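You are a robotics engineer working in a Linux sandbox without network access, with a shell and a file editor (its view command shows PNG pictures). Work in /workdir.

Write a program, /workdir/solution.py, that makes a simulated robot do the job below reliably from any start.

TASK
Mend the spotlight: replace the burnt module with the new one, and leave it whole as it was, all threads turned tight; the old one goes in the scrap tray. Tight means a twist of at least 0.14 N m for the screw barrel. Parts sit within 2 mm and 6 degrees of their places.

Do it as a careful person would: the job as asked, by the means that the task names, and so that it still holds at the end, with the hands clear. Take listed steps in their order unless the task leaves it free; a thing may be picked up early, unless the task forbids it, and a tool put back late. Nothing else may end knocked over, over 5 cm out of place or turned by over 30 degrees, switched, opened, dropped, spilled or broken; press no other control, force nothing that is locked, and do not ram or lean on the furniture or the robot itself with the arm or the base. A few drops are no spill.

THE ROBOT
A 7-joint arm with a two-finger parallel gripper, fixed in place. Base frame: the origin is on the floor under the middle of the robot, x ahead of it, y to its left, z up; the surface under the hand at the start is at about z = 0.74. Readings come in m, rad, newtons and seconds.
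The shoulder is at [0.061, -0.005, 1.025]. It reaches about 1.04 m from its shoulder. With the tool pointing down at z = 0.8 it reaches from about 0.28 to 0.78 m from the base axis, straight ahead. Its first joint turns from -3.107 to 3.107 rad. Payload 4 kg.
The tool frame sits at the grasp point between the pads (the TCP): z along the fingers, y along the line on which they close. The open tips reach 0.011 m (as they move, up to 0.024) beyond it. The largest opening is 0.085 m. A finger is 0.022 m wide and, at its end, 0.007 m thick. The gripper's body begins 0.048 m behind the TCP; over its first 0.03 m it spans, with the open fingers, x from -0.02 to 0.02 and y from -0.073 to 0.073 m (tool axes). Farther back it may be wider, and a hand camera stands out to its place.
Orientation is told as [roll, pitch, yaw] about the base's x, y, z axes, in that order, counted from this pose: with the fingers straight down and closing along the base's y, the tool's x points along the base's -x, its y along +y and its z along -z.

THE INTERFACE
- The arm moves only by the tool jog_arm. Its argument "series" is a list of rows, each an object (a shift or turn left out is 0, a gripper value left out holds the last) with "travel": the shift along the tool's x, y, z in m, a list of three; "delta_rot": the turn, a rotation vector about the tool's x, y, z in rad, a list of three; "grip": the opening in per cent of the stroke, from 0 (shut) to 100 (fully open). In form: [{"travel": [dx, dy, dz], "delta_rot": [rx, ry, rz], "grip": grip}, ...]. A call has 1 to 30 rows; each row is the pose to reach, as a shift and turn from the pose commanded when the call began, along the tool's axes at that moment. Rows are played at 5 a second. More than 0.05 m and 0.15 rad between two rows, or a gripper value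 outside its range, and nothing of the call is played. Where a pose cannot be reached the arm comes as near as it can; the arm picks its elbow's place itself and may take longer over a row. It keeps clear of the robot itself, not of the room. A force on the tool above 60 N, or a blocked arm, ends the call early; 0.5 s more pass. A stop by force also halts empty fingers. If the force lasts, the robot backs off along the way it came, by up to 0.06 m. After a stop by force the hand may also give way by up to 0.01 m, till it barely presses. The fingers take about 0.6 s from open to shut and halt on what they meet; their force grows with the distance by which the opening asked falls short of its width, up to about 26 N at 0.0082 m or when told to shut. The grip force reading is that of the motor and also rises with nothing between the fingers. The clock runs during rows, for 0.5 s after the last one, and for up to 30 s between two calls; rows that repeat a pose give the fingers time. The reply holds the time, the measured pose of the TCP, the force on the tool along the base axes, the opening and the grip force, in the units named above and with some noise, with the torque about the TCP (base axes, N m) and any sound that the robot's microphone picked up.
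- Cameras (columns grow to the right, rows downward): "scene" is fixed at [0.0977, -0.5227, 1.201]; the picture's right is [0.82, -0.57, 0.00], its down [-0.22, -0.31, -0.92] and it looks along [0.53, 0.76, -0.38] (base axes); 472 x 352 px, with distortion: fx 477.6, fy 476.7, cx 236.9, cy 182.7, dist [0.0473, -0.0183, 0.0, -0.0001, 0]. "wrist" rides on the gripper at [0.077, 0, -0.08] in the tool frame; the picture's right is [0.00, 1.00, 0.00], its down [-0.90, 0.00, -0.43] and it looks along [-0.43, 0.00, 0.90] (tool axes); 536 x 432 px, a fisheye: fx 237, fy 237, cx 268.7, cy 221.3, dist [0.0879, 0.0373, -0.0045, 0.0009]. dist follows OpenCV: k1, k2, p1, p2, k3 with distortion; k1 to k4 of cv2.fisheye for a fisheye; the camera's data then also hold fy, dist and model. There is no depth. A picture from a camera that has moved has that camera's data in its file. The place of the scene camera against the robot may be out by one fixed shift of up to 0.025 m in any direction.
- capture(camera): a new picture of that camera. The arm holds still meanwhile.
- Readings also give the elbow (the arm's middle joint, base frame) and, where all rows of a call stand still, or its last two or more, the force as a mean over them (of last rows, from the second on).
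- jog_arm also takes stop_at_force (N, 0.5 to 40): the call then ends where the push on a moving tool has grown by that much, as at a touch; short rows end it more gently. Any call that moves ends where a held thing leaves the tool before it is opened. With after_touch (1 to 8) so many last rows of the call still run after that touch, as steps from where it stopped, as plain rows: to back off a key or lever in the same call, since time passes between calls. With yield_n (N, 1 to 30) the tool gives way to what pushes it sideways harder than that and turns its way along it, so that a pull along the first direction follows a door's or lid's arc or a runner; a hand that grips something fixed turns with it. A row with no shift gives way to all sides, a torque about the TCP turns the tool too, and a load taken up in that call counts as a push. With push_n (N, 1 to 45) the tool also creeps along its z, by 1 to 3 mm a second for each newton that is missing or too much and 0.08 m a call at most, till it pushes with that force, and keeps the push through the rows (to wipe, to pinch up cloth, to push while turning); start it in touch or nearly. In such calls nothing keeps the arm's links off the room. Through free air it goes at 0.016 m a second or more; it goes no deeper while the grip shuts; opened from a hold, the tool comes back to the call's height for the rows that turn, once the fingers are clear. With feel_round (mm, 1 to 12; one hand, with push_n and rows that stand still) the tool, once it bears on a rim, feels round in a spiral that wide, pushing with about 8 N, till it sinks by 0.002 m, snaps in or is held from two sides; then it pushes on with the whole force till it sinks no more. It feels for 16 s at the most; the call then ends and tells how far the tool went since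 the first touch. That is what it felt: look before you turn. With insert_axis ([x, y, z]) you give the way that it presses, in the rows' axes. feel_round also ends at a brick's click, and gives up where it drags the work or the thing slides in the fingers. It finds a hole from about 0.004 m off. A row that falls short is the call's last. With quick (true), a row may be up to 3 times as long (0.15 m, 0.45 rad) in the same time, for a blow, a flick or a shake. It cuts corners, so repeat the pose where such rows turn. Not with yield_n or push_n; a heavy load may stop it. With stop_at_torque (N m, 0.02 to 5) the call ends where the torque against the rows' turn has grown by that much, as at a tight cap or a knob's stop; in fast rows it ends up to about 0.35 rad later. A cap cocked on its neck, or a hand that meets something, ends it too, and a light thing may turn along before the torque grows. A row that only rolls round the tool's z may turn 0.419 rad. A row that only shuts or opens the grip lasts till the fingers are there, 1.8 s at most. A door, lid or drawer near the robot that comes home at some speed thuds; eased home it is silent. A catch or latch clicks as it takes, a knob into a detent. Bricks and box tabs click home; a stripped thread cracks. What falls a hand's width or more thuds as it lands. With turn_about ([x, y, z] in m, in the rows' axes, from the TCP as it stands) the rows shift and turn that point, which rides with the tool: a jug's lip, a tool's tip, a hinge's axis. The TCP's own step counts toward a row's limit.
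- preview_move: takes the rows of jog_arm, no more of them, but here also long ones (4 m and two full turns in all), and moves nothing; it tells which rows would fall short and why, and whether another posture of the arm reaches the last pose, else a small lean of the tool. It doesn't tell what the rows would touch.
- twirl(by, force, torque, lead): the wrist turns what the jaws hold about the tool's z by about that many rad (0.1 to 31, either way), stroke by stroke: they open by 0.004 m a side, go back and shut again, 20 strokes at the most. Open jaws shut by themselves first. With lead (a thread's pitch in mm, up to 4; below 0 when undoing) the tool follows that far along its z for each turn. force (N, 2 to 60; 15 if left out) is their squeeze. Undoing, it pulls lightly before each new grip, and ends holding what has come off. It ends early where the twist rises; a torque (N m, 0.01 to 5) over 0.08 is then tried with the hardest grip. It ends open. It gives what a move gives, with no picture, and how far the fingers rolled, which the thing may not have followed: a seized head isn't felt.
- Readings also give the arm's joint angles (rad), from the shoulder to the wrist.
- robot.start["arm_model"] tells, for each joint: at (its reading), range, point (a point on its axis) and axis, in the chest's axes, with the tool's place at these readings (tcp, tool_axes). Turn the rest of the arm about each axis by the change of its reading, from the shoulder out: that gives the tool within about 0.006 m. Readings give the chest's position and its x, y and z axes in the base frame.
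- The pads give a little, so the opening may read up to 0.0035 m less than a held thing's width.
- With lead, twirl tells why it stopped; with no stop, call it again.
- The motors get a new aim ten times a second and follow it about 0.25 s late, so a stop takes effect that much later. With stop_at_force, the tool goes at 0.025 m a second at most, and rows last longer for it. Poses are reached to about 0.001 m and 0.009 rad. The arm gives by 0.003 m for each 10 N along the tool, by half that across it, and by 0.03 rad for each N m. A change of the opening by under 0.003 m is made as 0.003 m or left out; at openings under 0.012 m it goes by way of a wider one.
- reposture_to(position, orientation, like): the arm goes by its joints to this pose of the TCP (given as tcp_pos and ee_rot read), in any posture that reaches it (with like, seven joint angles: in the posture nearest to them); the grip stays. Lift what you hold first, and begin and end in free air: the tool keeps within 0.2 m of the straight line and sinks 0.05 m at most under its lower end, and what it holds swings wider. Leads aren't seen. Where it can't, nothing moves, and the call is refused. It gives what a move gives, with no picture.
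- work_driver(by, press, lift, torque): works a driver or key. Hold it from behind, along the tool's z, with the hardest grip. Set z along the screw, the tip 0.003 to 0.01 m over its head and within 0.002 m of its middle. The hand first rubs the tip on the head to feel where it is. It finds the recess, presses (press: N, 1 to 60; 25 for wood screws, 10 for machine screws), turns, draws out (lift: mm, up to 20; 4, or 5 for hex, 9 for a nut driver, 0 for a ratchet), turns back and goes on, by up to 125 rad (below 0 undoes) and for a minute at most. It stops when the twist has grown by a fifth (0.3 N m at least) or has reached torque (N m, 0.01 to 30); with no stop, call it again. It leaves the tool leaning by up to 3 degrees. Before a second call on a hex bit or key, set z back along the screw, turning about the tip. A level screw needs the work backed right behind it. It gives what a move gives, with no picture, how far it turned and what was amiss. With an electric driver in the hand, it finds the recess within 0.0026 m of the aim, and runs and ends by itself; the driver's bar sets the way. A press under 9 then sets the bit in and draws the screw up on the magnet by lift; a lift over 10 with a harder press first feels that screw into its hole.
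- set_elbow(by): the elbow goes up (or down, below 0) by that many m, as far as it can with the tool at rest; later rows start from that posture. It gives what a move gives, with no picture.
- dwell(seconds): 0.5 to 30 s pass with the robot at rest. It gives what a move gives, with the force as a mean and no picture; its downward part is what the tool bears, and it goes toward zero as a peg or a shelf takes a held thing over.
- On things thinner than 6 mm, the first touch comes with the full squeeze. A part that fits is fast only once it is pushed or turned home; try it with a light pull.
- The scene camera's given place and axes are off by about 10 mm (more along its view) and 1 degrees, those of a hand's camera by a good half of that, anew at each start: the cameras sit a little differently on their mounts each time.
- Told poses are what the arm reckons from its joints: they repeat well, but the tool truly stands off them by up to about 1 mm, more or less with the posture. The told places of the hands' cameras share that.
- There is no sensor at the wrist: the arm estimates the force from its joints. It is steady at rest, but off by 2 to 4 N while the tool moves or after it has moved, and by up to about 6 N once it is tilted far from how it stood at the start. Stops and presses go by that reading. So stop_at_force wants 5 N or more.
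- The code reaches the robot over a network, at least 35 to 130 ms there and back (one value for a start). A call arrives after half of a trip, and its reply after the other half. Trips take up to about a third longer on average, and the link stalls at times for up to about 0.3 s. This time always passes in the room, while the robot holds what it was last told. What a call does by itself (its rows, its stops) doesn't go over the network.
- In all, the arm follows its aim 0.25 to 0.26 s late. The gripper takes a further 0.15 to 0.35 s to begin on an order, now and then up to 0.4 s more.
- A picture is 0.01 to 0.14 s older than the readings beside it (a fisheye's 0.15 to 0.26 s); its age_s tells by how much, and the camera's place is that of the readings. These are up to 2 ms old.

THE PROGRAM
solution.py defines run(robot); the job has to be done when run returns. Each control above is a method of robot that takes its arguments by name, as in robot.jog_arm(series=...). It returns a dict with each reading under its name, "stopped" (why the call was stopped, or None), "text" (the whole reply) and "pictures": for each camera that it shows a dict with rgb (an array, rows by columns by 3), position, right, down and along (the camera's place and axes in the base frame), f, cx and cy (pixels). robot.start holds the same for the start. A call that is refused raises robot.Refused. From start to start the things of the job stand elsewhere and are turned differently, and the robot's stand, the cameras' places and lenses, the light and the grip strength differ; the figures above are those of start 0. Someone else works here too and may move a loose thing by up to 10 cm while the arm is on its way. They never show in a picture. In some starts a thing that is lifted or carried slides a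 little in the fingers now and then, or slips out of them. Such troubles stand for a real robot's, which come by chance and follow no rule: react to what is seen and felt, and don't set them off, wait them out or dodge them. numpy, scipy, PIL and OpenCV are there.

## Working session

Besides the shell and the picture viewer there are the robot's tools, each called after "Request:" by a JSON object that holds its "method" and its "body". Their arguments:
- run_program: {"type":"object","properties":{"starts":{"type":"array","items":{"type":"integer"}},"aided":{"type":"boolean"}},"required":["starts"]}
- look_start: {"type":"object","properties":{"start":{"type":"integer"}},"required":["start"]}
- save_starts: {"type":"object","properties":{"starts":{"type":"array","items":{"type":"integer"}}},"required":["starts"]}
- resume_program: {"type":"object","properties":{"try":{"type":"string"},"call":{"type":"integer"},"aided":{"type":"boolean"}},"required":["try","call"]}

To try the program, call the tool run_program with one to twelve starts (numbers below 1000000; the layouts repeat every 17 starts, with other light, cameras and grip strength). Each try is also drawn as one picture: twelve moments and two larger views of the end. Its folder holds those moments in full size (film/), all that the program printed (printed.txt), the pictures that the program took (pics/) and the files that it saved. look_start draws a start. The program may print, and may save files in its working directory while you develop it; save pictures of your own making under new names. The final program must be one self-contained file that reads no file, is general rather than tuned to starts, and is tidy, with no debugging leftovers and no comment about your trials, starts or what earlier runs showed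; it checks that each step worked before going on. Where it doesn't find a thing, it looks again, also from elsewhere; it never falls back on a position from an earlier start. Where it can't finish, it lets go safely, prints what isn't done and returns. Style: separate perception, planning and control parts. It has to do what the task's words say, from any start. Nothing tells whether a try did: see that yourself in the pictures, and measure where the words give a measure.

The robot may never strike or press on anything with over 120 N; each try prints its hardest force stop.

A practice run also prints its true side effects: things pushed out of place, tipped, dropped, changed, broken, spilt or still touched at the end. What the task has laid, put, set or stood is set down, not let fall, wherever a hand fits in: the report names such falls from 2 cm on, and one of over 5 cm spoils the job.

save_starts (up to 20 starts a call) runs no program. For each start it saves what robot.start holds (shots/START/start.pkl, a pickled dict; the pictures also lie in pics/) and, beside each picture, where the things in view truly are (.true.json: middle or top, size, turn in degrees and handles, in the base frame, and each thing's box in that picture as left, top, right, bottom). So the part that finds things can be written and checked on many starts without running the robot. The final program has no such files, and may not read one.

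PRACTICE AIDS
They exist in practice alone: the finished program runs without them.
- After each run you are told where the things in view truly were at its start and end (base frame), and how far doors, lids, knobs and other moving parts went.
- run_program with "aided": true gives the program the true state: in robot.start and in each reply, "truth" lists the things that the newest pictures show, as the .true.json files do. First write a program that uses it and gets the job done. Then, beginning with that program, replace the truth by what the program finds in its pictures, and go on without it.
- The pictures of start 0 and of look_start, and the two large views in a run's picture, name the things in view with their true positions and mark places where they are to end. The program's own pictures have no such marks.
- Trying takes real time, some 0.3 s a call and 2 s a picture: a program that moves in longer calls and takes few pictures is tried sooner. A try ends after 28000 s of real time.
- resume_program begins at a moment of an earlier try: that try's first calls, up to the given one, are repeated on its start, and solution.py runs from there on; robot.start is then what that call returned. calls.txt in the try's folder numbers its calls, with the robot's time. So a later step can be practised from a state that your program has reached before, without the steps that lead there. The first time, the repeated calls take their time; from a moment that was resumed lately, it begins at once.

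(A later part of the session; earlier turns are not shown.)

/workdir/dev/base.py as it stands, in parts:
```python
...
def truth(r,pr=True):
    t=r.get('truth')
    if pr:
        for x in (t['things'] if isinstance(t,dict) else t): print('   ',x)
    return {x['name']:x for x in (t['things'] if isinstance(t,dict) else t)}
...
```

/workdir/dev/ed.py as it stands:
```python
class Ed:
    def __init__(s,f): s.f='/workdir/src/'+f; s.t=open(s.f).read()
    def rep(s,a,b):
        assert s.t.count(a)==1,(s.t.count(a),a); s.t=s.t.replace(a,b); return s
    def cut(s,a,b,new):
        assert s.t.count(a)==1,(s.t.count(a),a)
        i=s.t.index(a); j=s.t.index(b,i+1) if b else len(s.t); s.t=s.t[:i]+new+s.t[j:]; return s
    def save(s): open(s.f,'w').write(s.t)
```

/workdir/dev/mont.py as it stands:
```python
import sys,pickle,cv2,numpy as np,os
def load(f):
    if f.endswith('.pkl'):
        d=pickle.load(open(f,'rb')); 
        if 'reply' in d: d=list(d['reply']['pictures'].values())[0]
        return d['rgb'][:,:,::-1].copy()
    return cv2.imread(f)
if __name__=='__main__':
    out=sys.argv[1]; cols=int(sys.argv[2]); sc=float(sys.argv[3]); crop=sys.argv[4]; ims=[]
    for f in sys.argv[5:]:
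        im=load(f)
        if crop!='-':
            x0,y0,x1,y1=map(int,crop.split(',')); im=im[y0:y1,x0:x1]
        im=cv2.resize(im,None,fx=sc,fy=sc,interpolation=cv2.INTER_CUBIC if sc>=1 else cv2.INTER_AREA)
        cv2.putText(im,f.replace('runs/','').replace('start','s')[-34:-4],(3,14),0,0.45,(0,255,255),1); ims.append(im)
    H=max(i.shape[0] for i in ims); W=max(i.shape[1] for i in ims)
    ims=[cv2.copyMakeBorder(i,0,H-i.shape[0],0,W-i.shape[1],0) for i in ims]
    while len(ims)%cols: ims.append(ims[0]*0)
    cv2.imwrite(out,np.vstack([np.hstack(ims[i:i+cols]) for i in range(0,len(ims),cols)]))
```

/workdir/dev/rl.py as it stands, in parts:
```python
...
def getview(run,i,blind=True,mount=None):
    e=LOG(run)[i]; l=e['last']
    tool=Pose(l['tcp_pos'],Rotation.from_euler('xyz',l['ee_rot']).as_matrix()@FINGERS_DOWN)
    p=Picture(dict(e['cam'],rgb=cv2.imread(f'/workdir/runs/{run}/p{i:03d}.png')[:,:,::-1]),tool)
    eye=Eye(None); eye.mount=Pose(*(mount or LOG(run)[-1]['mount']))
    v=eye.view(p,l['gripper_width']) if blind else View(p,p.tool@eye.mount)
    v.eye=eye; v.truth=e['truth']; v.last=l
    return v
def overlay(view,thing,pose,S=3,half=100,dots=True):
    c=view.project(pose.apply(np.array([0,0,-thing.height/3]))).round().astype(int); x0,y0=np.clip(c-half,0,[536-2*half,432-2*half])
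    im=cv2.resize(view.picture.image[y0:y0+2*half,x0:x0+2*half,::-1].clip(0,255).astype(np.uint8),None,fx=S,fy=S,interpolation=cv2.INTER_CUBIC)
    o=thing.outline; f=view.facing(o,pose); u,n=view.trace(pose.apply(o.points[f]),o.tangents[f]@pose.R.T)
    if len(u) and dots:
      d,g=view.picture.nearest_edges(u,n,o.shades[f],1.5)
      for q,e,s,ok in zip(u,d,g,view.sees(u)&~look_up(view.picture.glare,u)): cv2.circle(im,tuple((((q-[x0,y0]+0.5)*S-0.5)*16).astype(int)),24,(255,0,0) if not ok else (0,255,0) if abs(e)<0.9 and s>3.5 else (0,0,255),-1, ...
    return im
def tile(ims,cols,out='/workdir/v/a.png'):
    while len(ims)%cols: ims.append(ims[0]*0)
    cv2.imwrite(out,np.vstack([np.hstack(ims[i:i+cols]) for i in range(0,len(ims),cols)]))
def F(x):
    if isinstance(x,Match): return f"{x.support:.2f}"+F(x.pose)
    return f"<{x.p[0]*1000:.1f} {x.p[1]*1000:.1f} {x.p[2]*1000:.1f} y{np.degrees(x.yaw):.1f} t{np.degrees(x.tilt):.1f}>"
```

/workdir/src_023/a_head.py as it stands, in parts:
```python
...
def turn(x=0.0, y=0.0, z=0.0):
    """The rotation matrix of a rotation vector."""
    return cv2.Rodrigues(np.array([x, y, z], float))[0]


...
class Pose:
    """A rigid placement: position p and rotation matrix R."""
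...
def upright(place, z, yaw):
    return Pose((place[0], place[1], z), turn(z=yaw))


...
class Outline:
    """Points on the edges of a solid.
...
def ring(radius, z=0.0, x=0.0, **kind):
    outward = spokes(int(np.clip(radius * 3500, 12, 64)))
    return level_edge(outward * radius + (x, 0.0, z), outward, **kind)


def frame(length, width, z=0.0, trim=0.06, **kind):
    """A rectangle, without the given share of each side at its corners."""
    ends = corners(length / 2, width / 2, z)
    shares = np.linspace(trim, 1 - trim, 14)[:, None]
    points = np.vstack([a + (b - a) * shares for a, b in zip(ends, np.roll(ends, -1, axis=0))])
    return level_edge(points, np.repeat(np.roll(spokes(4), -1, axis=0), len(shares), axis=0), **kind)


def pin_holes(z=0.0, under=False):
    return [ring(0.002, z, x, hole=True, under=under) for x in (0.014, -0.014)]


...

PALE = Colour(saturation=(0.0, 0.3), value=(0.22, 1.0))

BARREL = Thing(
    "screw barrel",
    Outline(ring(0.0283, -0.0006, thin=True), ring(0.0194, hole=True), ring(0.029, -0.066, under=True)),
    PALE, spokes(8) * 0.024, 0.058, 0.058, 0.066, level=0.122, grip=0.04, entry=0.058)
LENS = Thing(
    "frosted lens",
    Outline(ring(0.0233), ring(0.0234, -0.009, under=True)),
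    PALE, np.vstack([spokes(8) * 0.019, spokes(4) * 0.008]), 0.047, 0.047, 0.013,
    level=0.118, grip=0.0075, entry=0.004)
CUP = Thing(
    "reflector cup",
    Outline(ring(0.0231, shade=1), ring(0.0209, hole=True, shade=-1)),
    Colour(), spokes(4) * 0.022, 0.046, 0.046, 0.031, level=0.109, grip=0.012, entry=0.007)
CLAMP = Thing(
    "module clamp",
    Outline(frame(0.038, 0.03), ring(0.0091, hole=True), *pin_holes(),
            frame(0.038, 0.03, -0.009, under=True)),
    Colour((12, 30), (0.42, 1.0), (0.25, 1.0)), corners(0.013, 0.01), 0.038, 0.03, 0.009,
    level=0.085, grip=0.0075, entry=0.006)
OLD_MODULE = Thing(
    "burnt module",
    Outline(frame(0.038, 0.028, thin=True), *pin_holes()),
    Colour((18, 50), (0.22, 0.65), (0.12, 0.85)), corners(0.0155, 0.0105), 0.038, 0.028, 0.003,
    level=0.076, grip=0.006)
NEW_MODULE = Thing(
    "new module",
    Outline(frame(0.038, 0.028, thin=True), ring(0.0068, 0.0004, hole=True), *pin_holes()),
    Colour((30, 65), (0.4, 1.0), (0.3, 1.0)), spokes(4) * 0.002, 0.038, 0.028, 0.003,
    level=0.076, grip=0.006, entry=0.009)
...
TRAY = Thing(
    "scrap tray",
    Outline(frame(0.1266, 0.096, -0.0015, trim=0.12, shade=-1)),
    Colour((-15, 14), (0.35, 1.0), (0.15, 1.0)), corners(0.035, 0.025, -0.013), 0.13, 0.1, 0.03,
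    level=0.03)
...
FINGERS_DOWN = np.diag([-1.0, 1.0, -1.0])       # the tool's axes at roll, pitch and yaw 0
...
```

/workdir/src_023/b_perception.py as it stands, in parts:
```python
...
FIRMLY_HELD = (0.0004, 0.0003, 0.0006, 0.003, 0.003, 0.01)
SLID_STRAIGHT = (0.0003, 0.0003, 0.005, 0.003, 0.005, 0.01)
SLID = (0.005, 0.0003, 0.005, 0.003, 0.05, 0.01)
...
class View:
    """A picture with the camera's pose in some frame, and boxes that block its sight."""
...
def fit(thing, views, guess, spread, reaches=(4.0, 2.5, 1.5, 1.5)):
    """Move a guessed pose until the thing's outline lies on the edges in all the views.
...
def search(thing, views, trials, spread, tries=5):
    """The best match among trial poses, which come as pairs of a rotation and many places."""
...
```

```bash
cd /workdir && cat runs/024_start135/log.txt | cut -c1-200; grep -h "search_level scrap tray" runs/02[34]*/log.txt | cut -c1-200 | grep "0.4500"; cat dev/rl.py
```

```text
   0.0 c0    > survey 
   0.0 c0     > calibrate 
  12.1 c1         . reposture_to  [ 530.1  199.9 1079.9] [-0.004, 0.004, -1.571] F [0.8, 0.2, -0.4] T [-0.03, -0.07, 0.09] w 0.0852 0.1   
  12.8 c2         . jog_arm {} [ 530.   199.8 1080. ] [-0.002, 0.004, -1.571] F [0.8, 0.1, -0.5] T [-0.02, -0.08, 0.09] w 0.0852 0.1   
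  12.8 c2      > look_twice  (0.5300 0.2000) 1.0800
  15.8 c6      = look_twice -> (v0 v1)
  15.8 c6      calibrate True [-3.2403  1.6814 -0.5497] [ 0.3314 -0.007   0.0579]
  15.8 c6     > look_twice  (0.5300 0.2000) 1.0800
  19.1 c10    = look_twice -> (v2 v3)
  19.1 c10    = search_level screw barrel (v2 v3) 0.8620 (0.5300 0.2000) 0.4500 -> 0.89<689.0 183.0 862.5 y-90.0 t0.0>
  19.1 c10    = search_level new module (v2 v3) 0.7610 (0.5300 0.2000) 0.4500 -> 0.98<649.5 382.4 763.5 y-90.2 t0.0>
  19.1 c10    = search_level scrap tray (v2 v3) 0.7700 (0.5300 0.2000) 0.4500 -> 0.52<580.8 -41.2 778.7 y-124.0 t0.0>
  19.1 c10    > look_twice  (0.5300 -0.0500) 1.0800
  24.4 c14    = look_twice -> (v4 v5)
  24.4 c14    = search_level scrap tray (v4 v5) 0.7700 (0.5300 -0.0500) 0.4500 -> 0.73<581.0 -50.8 778.1 y-123.4 t0.0>
  24.4 c14    > look_twice  (0.4500 0.4200) 1.0800
  31.5 c18    = look_twice -> (v6 v7)
  31.5 c18    = search_level scrap tray (v6 v7) 0.7700 (0.4500 0.4200) 0.4500 -> 0.43<592.6 -23.8 761.5 y-35.3 t0.0>
  31.5 c18    > look_twice  (0.4800 -0.3000) 1.0800
  39.4 c22    = look_twice -> (v8 v9)
  39.4 c22    = search_level scrap tray (v8 v9) 0.7700 (0.4800 -0.3000) 0.4500 -> 0.68<580.4 -62.2 763.4 y-123.4 t0.0>
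  39.4 c22    > look_twice  (0.3800 0.1000) 1.0800
  46.2 c26    = look_twice -> (v10 v11)
  46.2 c26    = search_level scrap tray (v10 v11) 0.7700 (0.3800 0.1000) 0.4500 -> 0.47<577.8 -47.6 777.3 y-123.7 t0.0>
  46.2 c26    !! RAISE survey there is no scrap tray in sight
  46.2 c26   > give_up 
  46.2 c26    > recover 
  48.2 c27        . dwell  [ 379.6   64.9 1079.7] [-0.004, 0.002, -1.569] F [0.8, 0.6, 0.6] T [-0.16, -0.02, 0.01] w 0.0852 0.1   
  49.0 c28        . jog_arm {} [ 379.6   64.9 1079.7] [-0.004, 0.002, -1.569] F [0.6, 0.8, 0.9] T [-0.19, -0.03, 0.01] w 0.0852 0.0   
  50.1 c29    > withdraw 
  13.2 c10    = search_level scrap tray (v2 v3) 0.7700 (0.5300 0.2000) 0.4500 -> 0.59<546.9 -103.9 780.6 y-113.9 t0.0>
  18.6 c14    = search_level scrap tray (v4 v5) 0.7700 (0.5300 -0.0500) 0.4500 -> 0.84<547.0 -111.4 777.9 y-113.8 t0.0>
  11.8 c10    = search_level scrap tray (v2 v3) 0.7700 (0.5300 0.2000) 0.4500 -> 0.59<604.0 -59.4 780.6 y-123.9 t0.0>
  17.1 c14    = search_level scrap tray (v4 v5) 0.7700 (0.5300 -0.0500) 0.4500 -> 0.88<604.3 -69.9 777.1 y-123.6 t0.0>
  11.5 c10    = search_level scrap tray (v2 v3) 0.7700 (0.5300 0.2000) 0.4500 -> 0.70<650.6 19.0 765.2 y-91.5 t0.0>
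  16.7 c14    = search_level scrap tray (v4 v5) 0.7700 (0.5300 -0.0500) 0.4500 -> 0.98<650.4 22.4 766.7 y-91.6 t0.0>
  11.5 c10    = search_level scrap tray (v2 v3) 0.7700 (0.5300 0.2000) 0.4500 -> 0.70<662.4 15.4 765.7 y-69.2 t0.0>
  17.0 c14    = search_level scrap tray (v4 v5) 0.7700 (0.5300 -0.0500) 0.4500 -> 0.77<662.4 16.1 764.7 y-69.2 t0.0>
  18.5 c10    = search_level scrap tray (v2 v3) 0.7700 (0.5300 0.2000) 0.4500 -> 0.00<212.8 514.1 770.0 y-90.0 t0.0>
  23.7 c14    = search_level scrap tray (v4 v5) 0.7700 (0.5300 -0.0500) 0.4500 -> 0.70<746.5 -105.8 778.6 y-91.6 t0.0>
  30.9 c18    = search_level scrap tray (v6 v7) 0.7700 (0.4500 0.4200) 0.4500 -> 0.16<124.3 580.4 770.1 y-179.5 t0.0>
  39.2 c22    = search_level scrap tray (v8 v9) 0.7700 (0.4800 -0.3000) 0.4500 -> 0.91<757.3 -112.3 766.9 y-91.3 t0.0>
  19.4 c10    = search_level scrap tray (v2 v3) 0.7700 (0.5300 0.2000) 0.4500 -> 0.70<697.5 -111.8 781.9 y-128.2 t0.0>
  24.8 c14    = search_level scrap tray (v4 v5) 0.7700 (0.5300 -0.0500) 0.4500 -> 0.86<703.1 -131.3 767.4 y-128.2 t0.0>
  19.5 c10    = search_level scrap tray (v2 v3) 0.7700 (0.5300 0.2000) 0.4500 -> 0.71<552.3 -33.2 784.2 y-62.5 t0.0>
  25.0 c14    = search_level scrap tray (v4 v5) 0.7700 (0.5300 -0.0500) 0.4500 -> 0.84<551.9 -52.4 765.0 y-62.5 t0.0>
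  11.1 c10    = search_level scrap tray (v2 v3) 0.7700 (0.5300 0.2000) 0.4500 -> 0.58<655.6 -84.0 765.6 y-98.3 t0.0>
  16.4 c14    = search_level scrap tray (v4 v5) 0.7700 (0.5300 -0.0500) 0.4500 -> 0.80<655.1 -79.9 765.8 y-98.1 t0.0>
  11.1 c10    = search_level scrap tray (v2 v3) 0.7700 (0.5300 0.2000) 0.4500 -> 0.51<659.0 -16.3 788.0 y-101.0 t0.0>
  16.3 c14    = search_level scrap tray (v4 v5) 0.7700 (0.5300 -0.0500) 0.4500 -> 0.75<668.2 -40.1 765.2 y-100.3 t0.0>
  23.5 c18    = search_level scrap tray (v6 v7) 0.7700 (0.4500 0.4200) 0.4500 -> 0.18<109.8 594.6 769.1 y-89.4 t0.0>
  31.7 c22    = search_level scrap tray (v8 v9) 0.7700 (0.4800 -0.3000) 0.4500 -> 0.26<660.4 -44.6 777.5 y-100.3 t0.0>
  38.6 c26    = search_level scrap tray (v10 v11) 0.7700 (0.3800 0.1000) 0.4500 -> 0.84<657.9 -28.7 779.1 y-100.6 t0.0>
  11.8 c10    = search_level scrap tray (v2 v3) 0.7700 (0.5300 0.2000) 0.4500 -> 0.38<740.8 22.5 778.7 y-84.4 t0.0>
  17.5 c14    = search_level scrap tray (v4 v5) 0.7700 (0.5300 -0.0500) 0.4500 -> 0.96<752.7 -14.0 765.9 y-84.9 t0.0>
  10.9 c10    = search_level scrap tray (v2 v3) 0.7700 (0.5300 0.2000) 0.4500 -> 0.71<732.7 -180.1 769.5 y-80.1 t0.0>
  16.1 c14    = search_level scrap tray (v4 v5) 0.7700 (0.5300 -0.0500) 0.4500 -> 0.81<728.9 -171.9 775.0 y-82.6 t0.0>
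  19.6 c10    = search_level scrap tray (v2 v3) 0.7700 (0.5300 0.2000) 0.4500 -> 0.62<599.1 57.2 779.1 y-111.3 t0.0>
  24.8 c14    = search_level scrap tray (v4 v5) 0.7700 (0.5300 -0.0500) 0.4500 -> 1.00<603.4 47.4 764.7 y-111.3 t0.0>
  19.1 c10    = search_level scrap tray (v2 v3) 0.7700 (0.5300 0.2000) 0.4500 -> 0.52<580.8 -41.2 778.7 y-124.0 t0.0>
  24.4 c14    = search_level scrap tray (v4 v5) 0.7700 (0.5300 -0.0500) 0.4500 -> 0.73<581.0 -50.8 778.1 y-123.4 t0.0>
  31.5 c18    = search_level scrap tray (v6 v7) 0.7700 (0.4500 0.4200) 0.4500 -> 0.43<592.6 -23.8 761.5 y-35.3 t0.0>
  39.4 c22    = search_level scrap tray (v8 v9) 0.7700 (0.4800 -0.3000) 0.4500 -> 0.68<580.4 -62.2 763.4 y-123.4 t0.0>
  46.2 c26    = search_level scrap tray (v10 v11) 0.7700 (0.3800 0.1000) 0.4500 -> 0.47<577.8 -47.6 777.3 y-123.7 t0.0>
  11.8 c10    = search_level scrap tray (v2 v3) 0.7700 (0.5300 0.2000) 0.4500 -> 0.52<544.1 -83.4 788.1 y-114.3 t0.0>
  17.4 c14    = search_level scrap tray (v4 v5) 0.7700 (0.5300 -0.0500) 0.4500 -> 0.68<545.9 -105.7 778.0 y-114.0 t0.0>
  24.9 c18    = search_level scrap tray (v6 v7) 0.7700 (0.4500 0.4200) 0.4500 -> 0.09<114.7 585.2 769.8 y179.0 t0.0>
  33.5 c22    = search_level scrap tray (v8 v9) 0.7700 (0.4800 -0.3000) 0.4500 -> 1.00<548.6 -113.9 766.0 y-113.9 t0.0>
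  12.2 c10    = search_level scrap tray (v2 v3) 0.7700 (0.5300 0.2000) 0.4500 -> 0.55<640.2 -245.0 762.8 y-128.4 t0.0>
  17.6 c14    = search_level scrap tray (v4 v5) 0.7700 (0.5300 -0.0500) 0.4500 -> 0.73<637.1 -225.9 778.9 y-128.5 t0.0>
  25.2 c18    = search_level scrap tray (v6 v7) 0.7700 (0.4500 0.4200) 0.4500 -> 0.43<275.4 518.1 788.1 y-90.2 t0.0>
  33.3 c22    = search_level scrap tray (v8 v9) 0.7700 (0.4800 -0.3000) 0.4500 -> 0.79<642.5 -238.9 764.5 y-128.4 t0.0>
"""Load views from the runs of the full program."""
import sys,glob,pickle,time,functools
exec(open('/workdir/src/a_head.py').read()+open('/workdir/src/b_perception.py').read()+open('/workdir/src/c_planning.py').read())
np.set_printoptions(precision=2,suppress=True,linewidth=200)
@functools.lru_cache(None)
def LOG(run): return pickle.load(open(f'/workdir/runs/{run}/log.pkl','rb'))
def getview(run,i,blind=True,mount=None):
    e=LOG(run)[i]; l=e['last']
    tool=Pose(l['tcp_pos'],Rotation.from_euler('xyz',l['ee_rot']).as_matrix()@FINGERS_DOWN)
    p=Picture(dict(e['cam'],rgb=cv2.imread(f'/workdir/runs/{run}/p{i:03d}.png')[:,:,::-1]),tool)
    eye=Eye(None); eye.mount=Pose(*(mount or LOG(run)[-1]['mount']))
    v=eye.view(p,l['gripper_width']) if blind else View(p,p.tool@eye.mount)
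    v.eye=eye; v.truth=e['truth']; v.last=l
    return v
def overlay(view,thing,pose,S=3,half=100,dots=True):
    c=view.project(pose.apply(np.array([0,0,-thing.height/3]))).round().astype(int); x0,y0=np.clip(c-half,0,[536-2*half,432-2*half])
    im=cv2.resize(view.picture.image[y0:y0+2*half,x0:x0+2*half,::-1].clip(0,255).astype(np.uint8),None,fx=S,fy=S,interpolation=cv2.INTER_CUBIC)
    o=thing.outline; f=view.facing(o,pose); u,n=view.trace(pose.apply(o.points[f]),o.tangents[f]@pose.R.T)
    if len(u) and dots:
      d,g=view.picture.nearest_edges(u,n,o.shades[f],1.5)
      for q,e,s,ok in zip(u,d,g,view.sees(u)&~look_up(view.picture.glare,u)): cv2.circle(im,tuple((((q-[x0,y0]+0.5)*S-0.5)*16).astype(int)),24,(255,0,0) if not ok else (0,255,0) if abs(e)<0.9 and s>3.5 else (0,0,255),-1,cv2.LINE_AA,4)
    return im
def tile(ims,cols,out='/workdir/v/a.png'):
    while len(ims)%cols: ims.append(ims[0]*0)
    cv2.imwrite(out,np.vstack([np.hstack(ims[i:i+cols]) for i in range(0,len(ims),cols)]))
def F(x):
    if isinstance(x,Match): return f"{x.support:.2f}"+F(x.pose)
    return f"<{x.p[0]*1000:.1f} {x.p[1]*1000:.1f} {x.p[2]*1000:.1f} y{np.degrees(x.yaw):.1f} t{np.degrees(x.tilt):.1f}>"
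```

```bash
cd /workdir && cat > dev/t1.py <<'E'
exec(open('/workdir/dev/rl.py').read())
ims=[]
for run,i in [('024_start135',2),('024_start135',4),('024_start135',8),('024_start136',4),('024_start131',4),('024_start127',4)]:
    v=getview(run,i); t=v.truth['scrap tray']; print(t)
    c=t.get('middle') or t.get('top')
    pose=upright(c,0.77,np.radians(t.get('turn',t.get('turn_deg',0))))
    ims.append(overlay(v,TRAY,pose,S=3,half=75))
tile(ims,3)
E
python3 dev/t1.py; python3 dev/mont.py v/b.png 3 2 150,130,390,370 runs/024_start128/p047.png runs/024_start128/p048.png runs/024_start128/p049.png runs/024_start128/p035.png runs/024_start128/p036.png runs/024_start128/p052.png
```

```text
{'name': 'scrap tray', 'top': [0.585, -0.062, 0.744], 'size': [0.124, 0.094], 'yaw': -123.0}
{'name': 'scrap tray', 'centre': [0.585, -0.062, 0.755], 'size': [0.13, 0.1, 0.03], 'yaw': -123.0, 'tilt': 0, 'foot_top_z': [0.74, 0.77]}Traceback (most recent call last):
  File "/workdir/dev/t1.py", line 6, in <module>
    pose=upright(c,0.77,np.radians(t.get('turn',t.get('turn_deg',0))))
  File "<string>", line 78, in upright
TypeError: 'NoneType' object is not subscriptable
```

View /workdir/v/a.png

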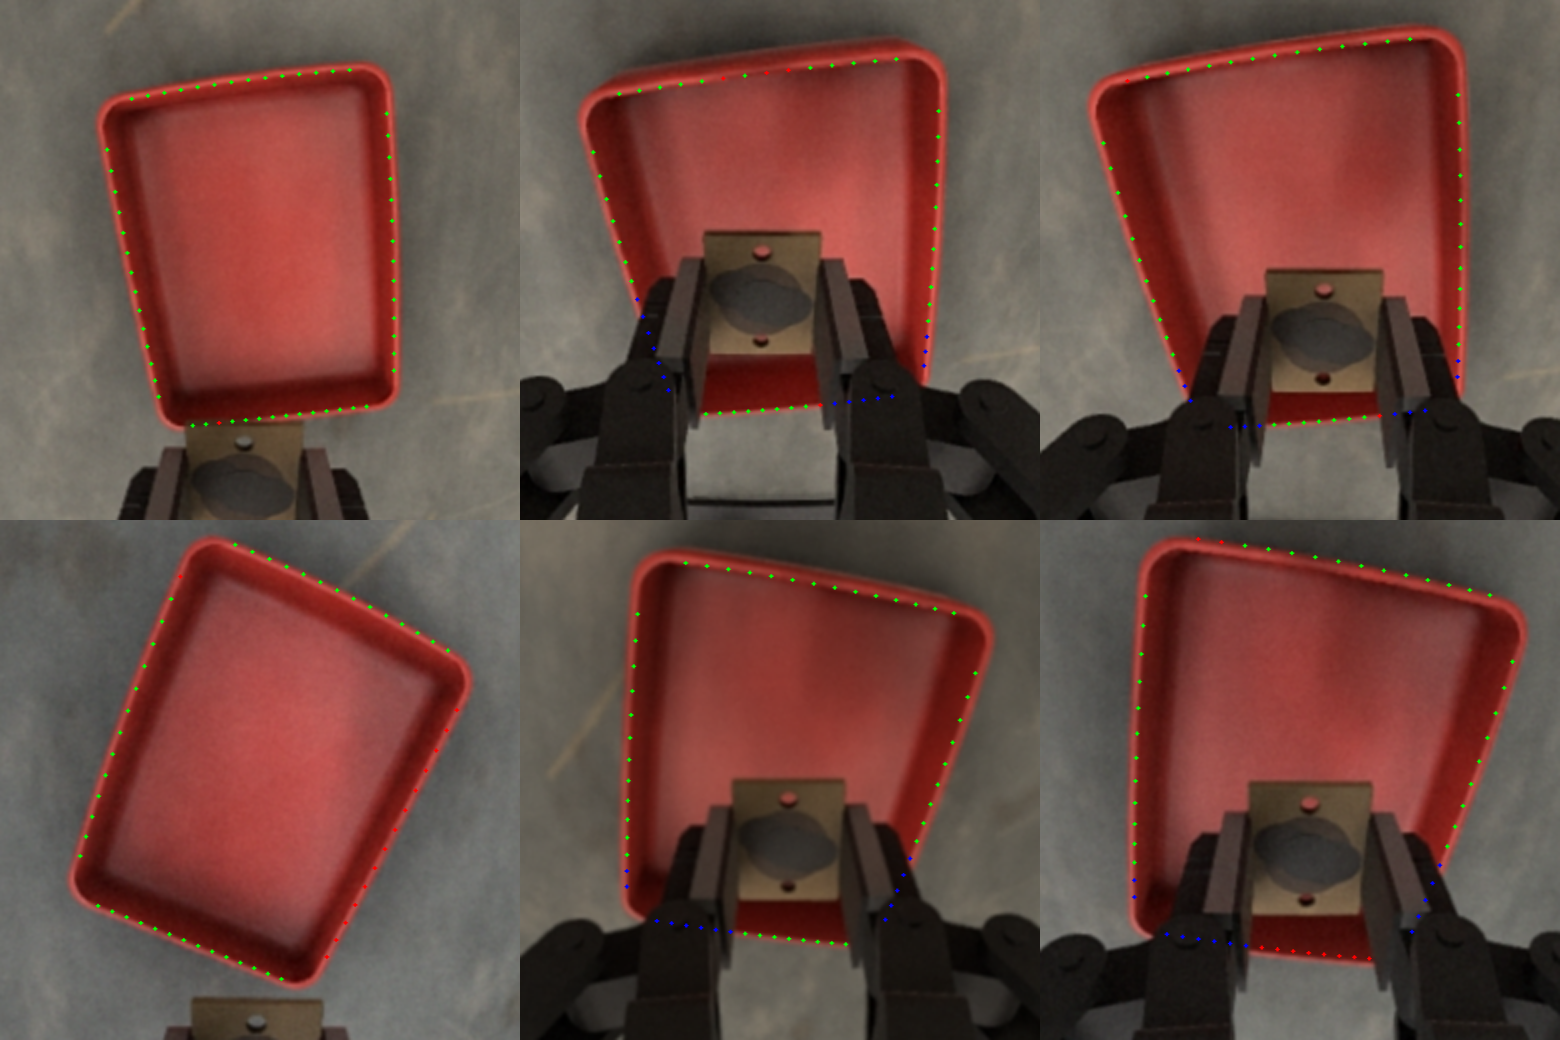

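View /workdir/v/b.png

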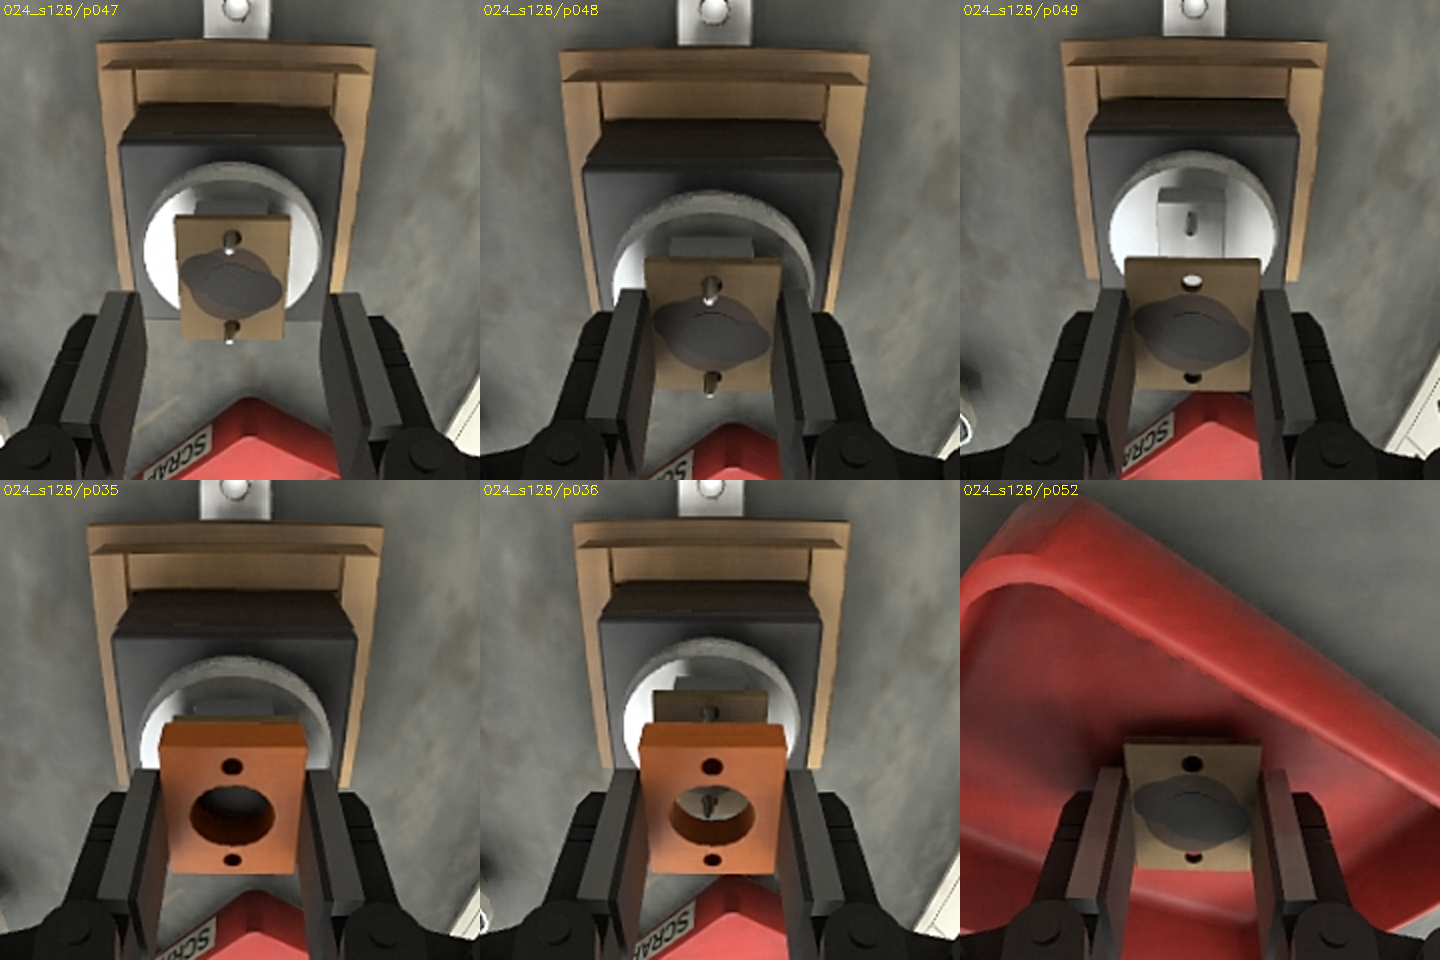

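```bash
cd /workdir && cat > dev/t1.py <<'E'
exec(open('/workdir/dev/rl.py').read())
ims=[]
for run,i in [('024_start128',48),('024_start128',49),('024_start126',47),('024_start136',48),('023_start119',44),('024_start126',49)]:
    v=getview(run,i); v2=View(v.picture,v.eye.mount)
    exp=Pose((0,0,0.018),FINGERS_DOWN)
    m=fit(OLD_MODULE,[v2],exp,FIRMLY_HELD,reaches=(2.5,1.5,1.5)); print(F(m))
    ims.append(overlay(v2,OLD_MODULE,m.pose,S=5,half=50))
tile(ims,3)
E
python3 dev/t1.py
```

```text
0.71<-0.1 -0.1 18.2 y0.1 t180.0>
0.68<0.0 -0.1 18.1 y0.2 t179.9>
0.64<-0.4 -0.1 17.6 y0.1 t180.0>
0.64<-0.6 0.0 17.5 y0.5 t180.0>
0.65<-0.4 -0.2 17.8 y0.1 t180.0>
0.71<-0.5 -0.1 17.3 y0.3 t180.0>
```

View /workdir/v/a.png

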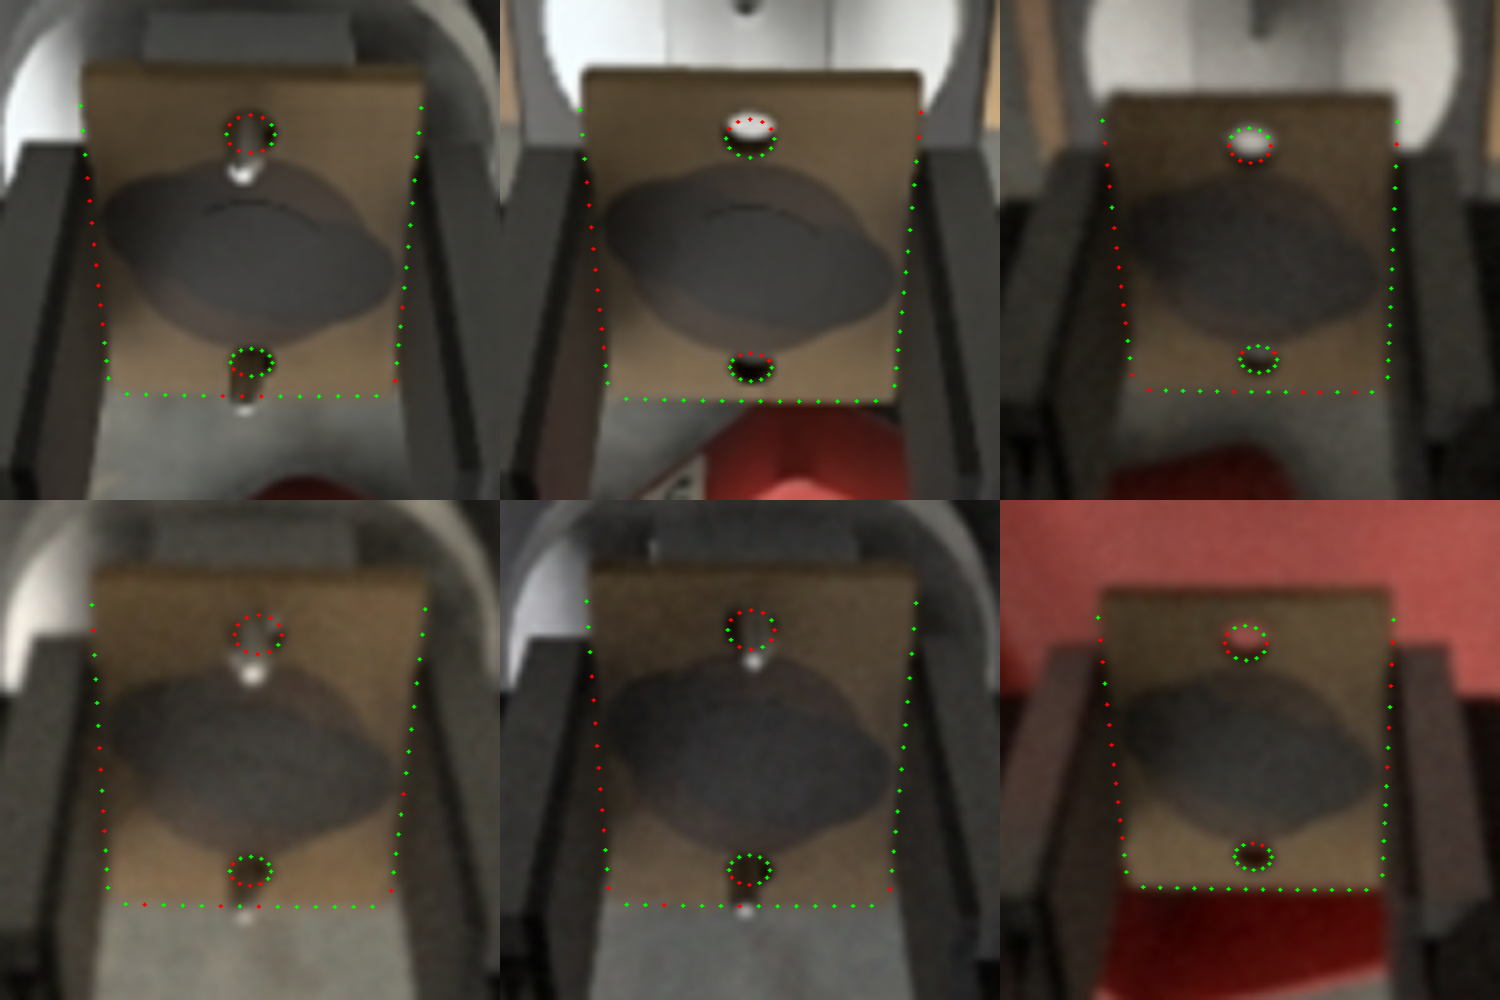

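```bash
cd /workdir && nproc && cat > dev/hand_eval.py <<'E'
exec(open('/workdir/dev/rl.py').read())
import re,multiprocessing as mp,dataclasses
cv2.setNumThreads(1)
T={t.name:t for t in (BARREL,LENS,CUP,CLAMP,OLD_MODULE,NEW_MODULE)}
cases=[]
for f in sorted(glob.glob('/workdir/runs/02[0234]_*/log.txt')):
    run=f.split('/')[-2]
    for l in open(f):
        m=re.search(r'find_in_hand  p(\d+) (.*?) <(\S+) (\S+) (\S+) y(\S+) t(\S+)> -> \((\S+?)<(\S+) (\S+) (\S+) y(\S+) t(\S+)> (\w+)',l)
        if m and m[2].endswith(sys.argv[1]) and float(m[7])>170: cases.append((run,int(m[1]),m[2],[float(m[k])/1000 for k in (3,4,5)],float(m[6]),float(m[7])))
def job(c):
    run,i,name,p,yaw,t=c; part=T[name]
    v=getview(run,i); views=[View(v.picture,v.eye.mount)]
    expected=Pose(p,turn(z=np.radians(yaw)*(not part.is_round))@FINGERS_DOWN)
    firm = fit(part, views, expected, FIRMLY_HELD, reaches=(2.5, 1.5, 1.5))
    places = np.mgrid[-18:19, 0:1, -24:40].reshape(3, -1).T * 0.0008
    straight = search(part, views, [(expected.R, expected.p + places[places[:, 0] == 0])], SLID_STRAIGHT, 2)
    trials = [(turn(y=pitch) @ expected.R, expected.p + places) for pitch in np.arange(-0.6, 0.61, 0.1)]
    anyhow = search(part, views, trials, SLID)
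    return c,firm,straight,anyhow
with mp.Pool() as P: R=P.map(job,cases)
for name in T:
    r=[x for x in R if x[0][2]==name]
    if not r: continue
    print(name,len(r),np.percentile([x[1].support for x in r],[0,5,25,50]), 'mean shift',np.mean([x[1].pose.p-x[0][3] for x in r],0)*1000)
    for c,a,b,d in sorted(r,key=lambda x:max(x[1].support,x[2].support)-x[3].support)[:6]: print('  ',c[0],c[1],c[3],c[5],F(a),F(b),F(d))
E
export OMP_NUM_THREADS=1 OPENBLAS_NUM_THREADS=1; time python3 dev/hand_eval.py module
python3 - <<'E'
import sys; sys.path.insert(0,'/workdir/dev')
from ed import Ed
Ed('a_head.py').rep('Outline(frame(0.038, 0.028, thin=True), *pin_holes()),','Outline(*MODULE_PLATE),').rep('Outline(frame(0.038, 0.028, thin=True), ring(0.0068, 0.0004, hole=True), *pin_holes()),','Outline(*MODULE_PLATE, ring(0.0068, 0.0004, hole=True)),').rep('''value=(0.22, 1.0))

''','''value=(0.22, 1.0))
MODULE_PLATE = [frame(0.038, 0.028, thin=True), frame(0.038, 0.028, -0.003, under=True), *pin_holes()]

''').save()
E
time python3 dev/hand_eval.py module
```

```text
2
burnt module 196 [0.59 0.67 0.73 0.76] mean shift [-0.12 -0.03  0.02]
   024_start128 49 [0.0, -0.0001, 0.0181] 179.9 0.68<0.0 -0.2 18.2 y0.2 t179.9> 0.70<-0.0 -0.2 18.3 y0.2 t179.7> 1.00<-11.3 -0.1 14.0 y0.2 t145.6>
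   020_start103 47 [-0.0018, -0.0002, 0.0201] 179.1 0.82<-1.8 -0.2 19.8 y-0.1 t179.9> 0.82<-1.8 -0.2 19.7 y-0.1 t179.8> 1.00<-14.8 -0.2 17.5 y-0.2 t145.7>
   020_start102 43 [-0.0004, -0.0, 0.0173] 179.8 0.71<-0.5 -0.1 17.5 y0.1 t180.0> 0.73<-0.5 -0.1 17.5 y0.2 t179.9> 0.86<-1.7 -0.1 19.5 y0.1 t177.8>
   020_start103 45 [0.0003, -0.0002, 0.0178] 180.0 0.71<0.1 -0.2 18.0 y-0.2 t180.0> 0.71<0.1 -0.2 17.9 y-0.2 t180.0> 0.83<-1.3 -0.2 19.7 y-0.2 t178.8>
   022_start119 42 [-0.0001, -0.0, 0.0176] 179.9 0.59<-0.5 -0.2 17.3 y0.3 t180.0> 0.61<-0.3 -0.2 17.0 y0.4 t180.0> 0.71<-1.4 -0.1 19.0 y0.4 t177.2>
   020_start105 46 [0.0002, -0.0001, 0.0176] 180.0 0.74<0.1 -0.1 17.5 y0.0 t179.9> 0.74<0.2 -0.1 17.4 y0.0 t179.8> 0.83<-0.7 -0.1 18.8 y-0.0 t177.9>
new module 185 [0.51 0.59 0.83 0.88] mean shift [-0.16 -0.03 -0.02]
   020_start100 56 [0.0002, -0.0001, 0.0179] 175.0 0.56<-0.0 -0.2 17.4 y-0.4 t179.8> 0.56<0.2 -0.2 17.2 y-0.5 t179.6> 0.94<-1.8 -0.0 20.6 y-0.2 t172.8>
   022_start117 57 [-0.0, 0.0001, 0.0159] 174.8 0.53<-0.2 0.1 15.6 y-0.2 t179.8> 0.63<-0.2 -0.0 16.9 y0.0 t179.9> 1.00<-2.0 -0.0 18.3 y-0.1 t174.2>
   022_start117 58 [-0.0, 0.0001, 0.0159] 174.8 0.54<-0.2 0.0 15.5 y-0.2 t179.8> 0.61<-0.2 -0.0 17.1 y0.0 t180.0> 0.98<-1.9 -0.0 18.2 y-0.1 t174.2>
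   020_start100 58 [0.0002, -0.0001, 0.0179] 175.0 0.51<-0.0 -0.1 17.4 y-0.2 t179.8> 0.63<0.0 -0.1 19.1 y-0.1 t180.0> 0.98<-1.2 -0.1 19.6 y-0.3 t174.0>
   024_start134 55 [0.0009, -0.0, 0.0179] 175.6 0.61<0.9 -0.0 17.6 y0.1 t179.9> 0.65<1.0 -0.0 17.4 y0.1 t179.6> 1.00<1.0 -0.0 18.1 y0.2 t174.4>
   020_start100 57 [0.0002, -0.0001, 0.0179] 175.0 0.56<-0.1 -0.1 17.5 y-0.1 t179.8> 0.65<-0.0 -0.1 19.1 y-0.2 t180.0> 0.99<-1.5 -0.1 20.2 y-0.3 t173.4>
burnt module 196 [0.55 0.68 0.75 0.79] mean shift [-0.16 -0.03  0.02]
   022_start123 46 [0.0, -0.0003, 0.0178] 179.9 0.55<-0.4 -0.2 18.0 y-0.0 t180.0> 0.30<0.2 0.2 22.1 y-0.1 t180.0> 0.76<-2.6 0.0 20.2 y-0.0 t178.5>
   022_start123 43 [0.0, -0.0003, 0.0178] 179.9 0.75<0.0 -0.2 17.8 y-0.2 t179.9> 0.76<-0.0 -0.2 17.9 y-0.2 t179.8> 0.86<-1.0 -0.1 19.5 y-0.1 t178.0>
   023_start125 44 [0.0002, 0.0, 0.0178] 179.9 0.70<0.0 -0.2 17.6 y-0.2 t179.9> 0.71<0.1 -0.2 17.4 y-0.3 t179.8> 0.81<-1.2 -0.1 19.4 y-0.2 t178.0>
   024_start128 49 [0.0, -0.0001, 0.0181] 179.9 0.74<0.0 -0.2 18.2 y0.4 t179.9> 0.74<-0.0 -0.2 18.2 y0.3 t179.8> 0.84<-2.0 -0.1 20.4 y0.3 t177.5>
   024_start132 45 [-0.0004, -0.0001, 0.0184] 179.8 0.78<-0.5 -0.2 18.5 y0.1 t180.0> 0.79<-0.5 -0.1 18.5 y0.1 t179.9> 0.89<-2.7 -0.1 21.4 y0.1 t177.6>
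   022_start119 43 [-0.0004, -0.0002, 0.0173] 179.8 0.72<-0.5 -0.2 17.4 y0.7 t179.9> 0.72<-0.5 -0.2 17.5 y0.7 t179.9> 0.81<-1.3 -0.1 18.6 y0.6 t178.9>
new module 185 [0.55 0.63 0.83 0.87] mean shift [-0.17 -0.03 -0.03]
   022_start117 58 [-0.0, 0.0001, 0.0159] 174.8 0.63<0.2 -0.0 15.4 y-0.2 t179.8> 0.65<0.2 0.0 15.3 y-0.2 t179.4> 0.96<-1.8 -0.0 18.2 y-0.1 t174.2>
   020_start100 55 [0.0007, 0.0, 0.0181] 174.9 0.61<0.4 -0.1 17.3 y0.0 t179.8> 0.65<0.8 -0.0 16.7 y0.3 t179.5> 0.95<-1.6 -0.1 20.1 y-0.3 t174.3>
   020_start109 54 [0.0004, -0.0001, 0.0182] 175.4 0.63<0.7 -0.1 17.7 y0.2 t179.8> 0.67<0.3 -0.1 19.3 y0.4 t180.0> 0.97<-0.3 -0.1 19.3 y0.1 t173.9>
   022_start117 59 [-0.0, 0.0001, 0.0159] 174.8 0.55<-0.0 -0.0 15.6 y-0.3 t179.8> 0.57<-0.2 -0.0 16.4 y-0.1 t179.8> 0.86<-2.3 0.0 18.6 y0.3 t174.2>
   022_start117 56 [-0.0, 0.0001, 0.0159] 174.8 0.61<0.1 -0.1 15.3 y-0.6 t179.8> 0.62<0.1 -0.1 15.3 y-0.6 t179.5> 0.90<-2.6 -0.0 19.0 y0.0 t173.5>
   020_start100 58 [0.0002, -0.0001, 0.0179] 175.0 0.60<0.4 -0.2 17.3 y-0.4 t179.8> 0.66<0.4 -0.2 17.2 y-0.4 t179.4> 0.94<-1.6 -0.1 20.2 y-0.4 t173.6>
real	0m29.477s
user	0m54.617s
sys	0m2.107s

real	0m27.819s
user	0m51.807s
sys	0m2.385s
```

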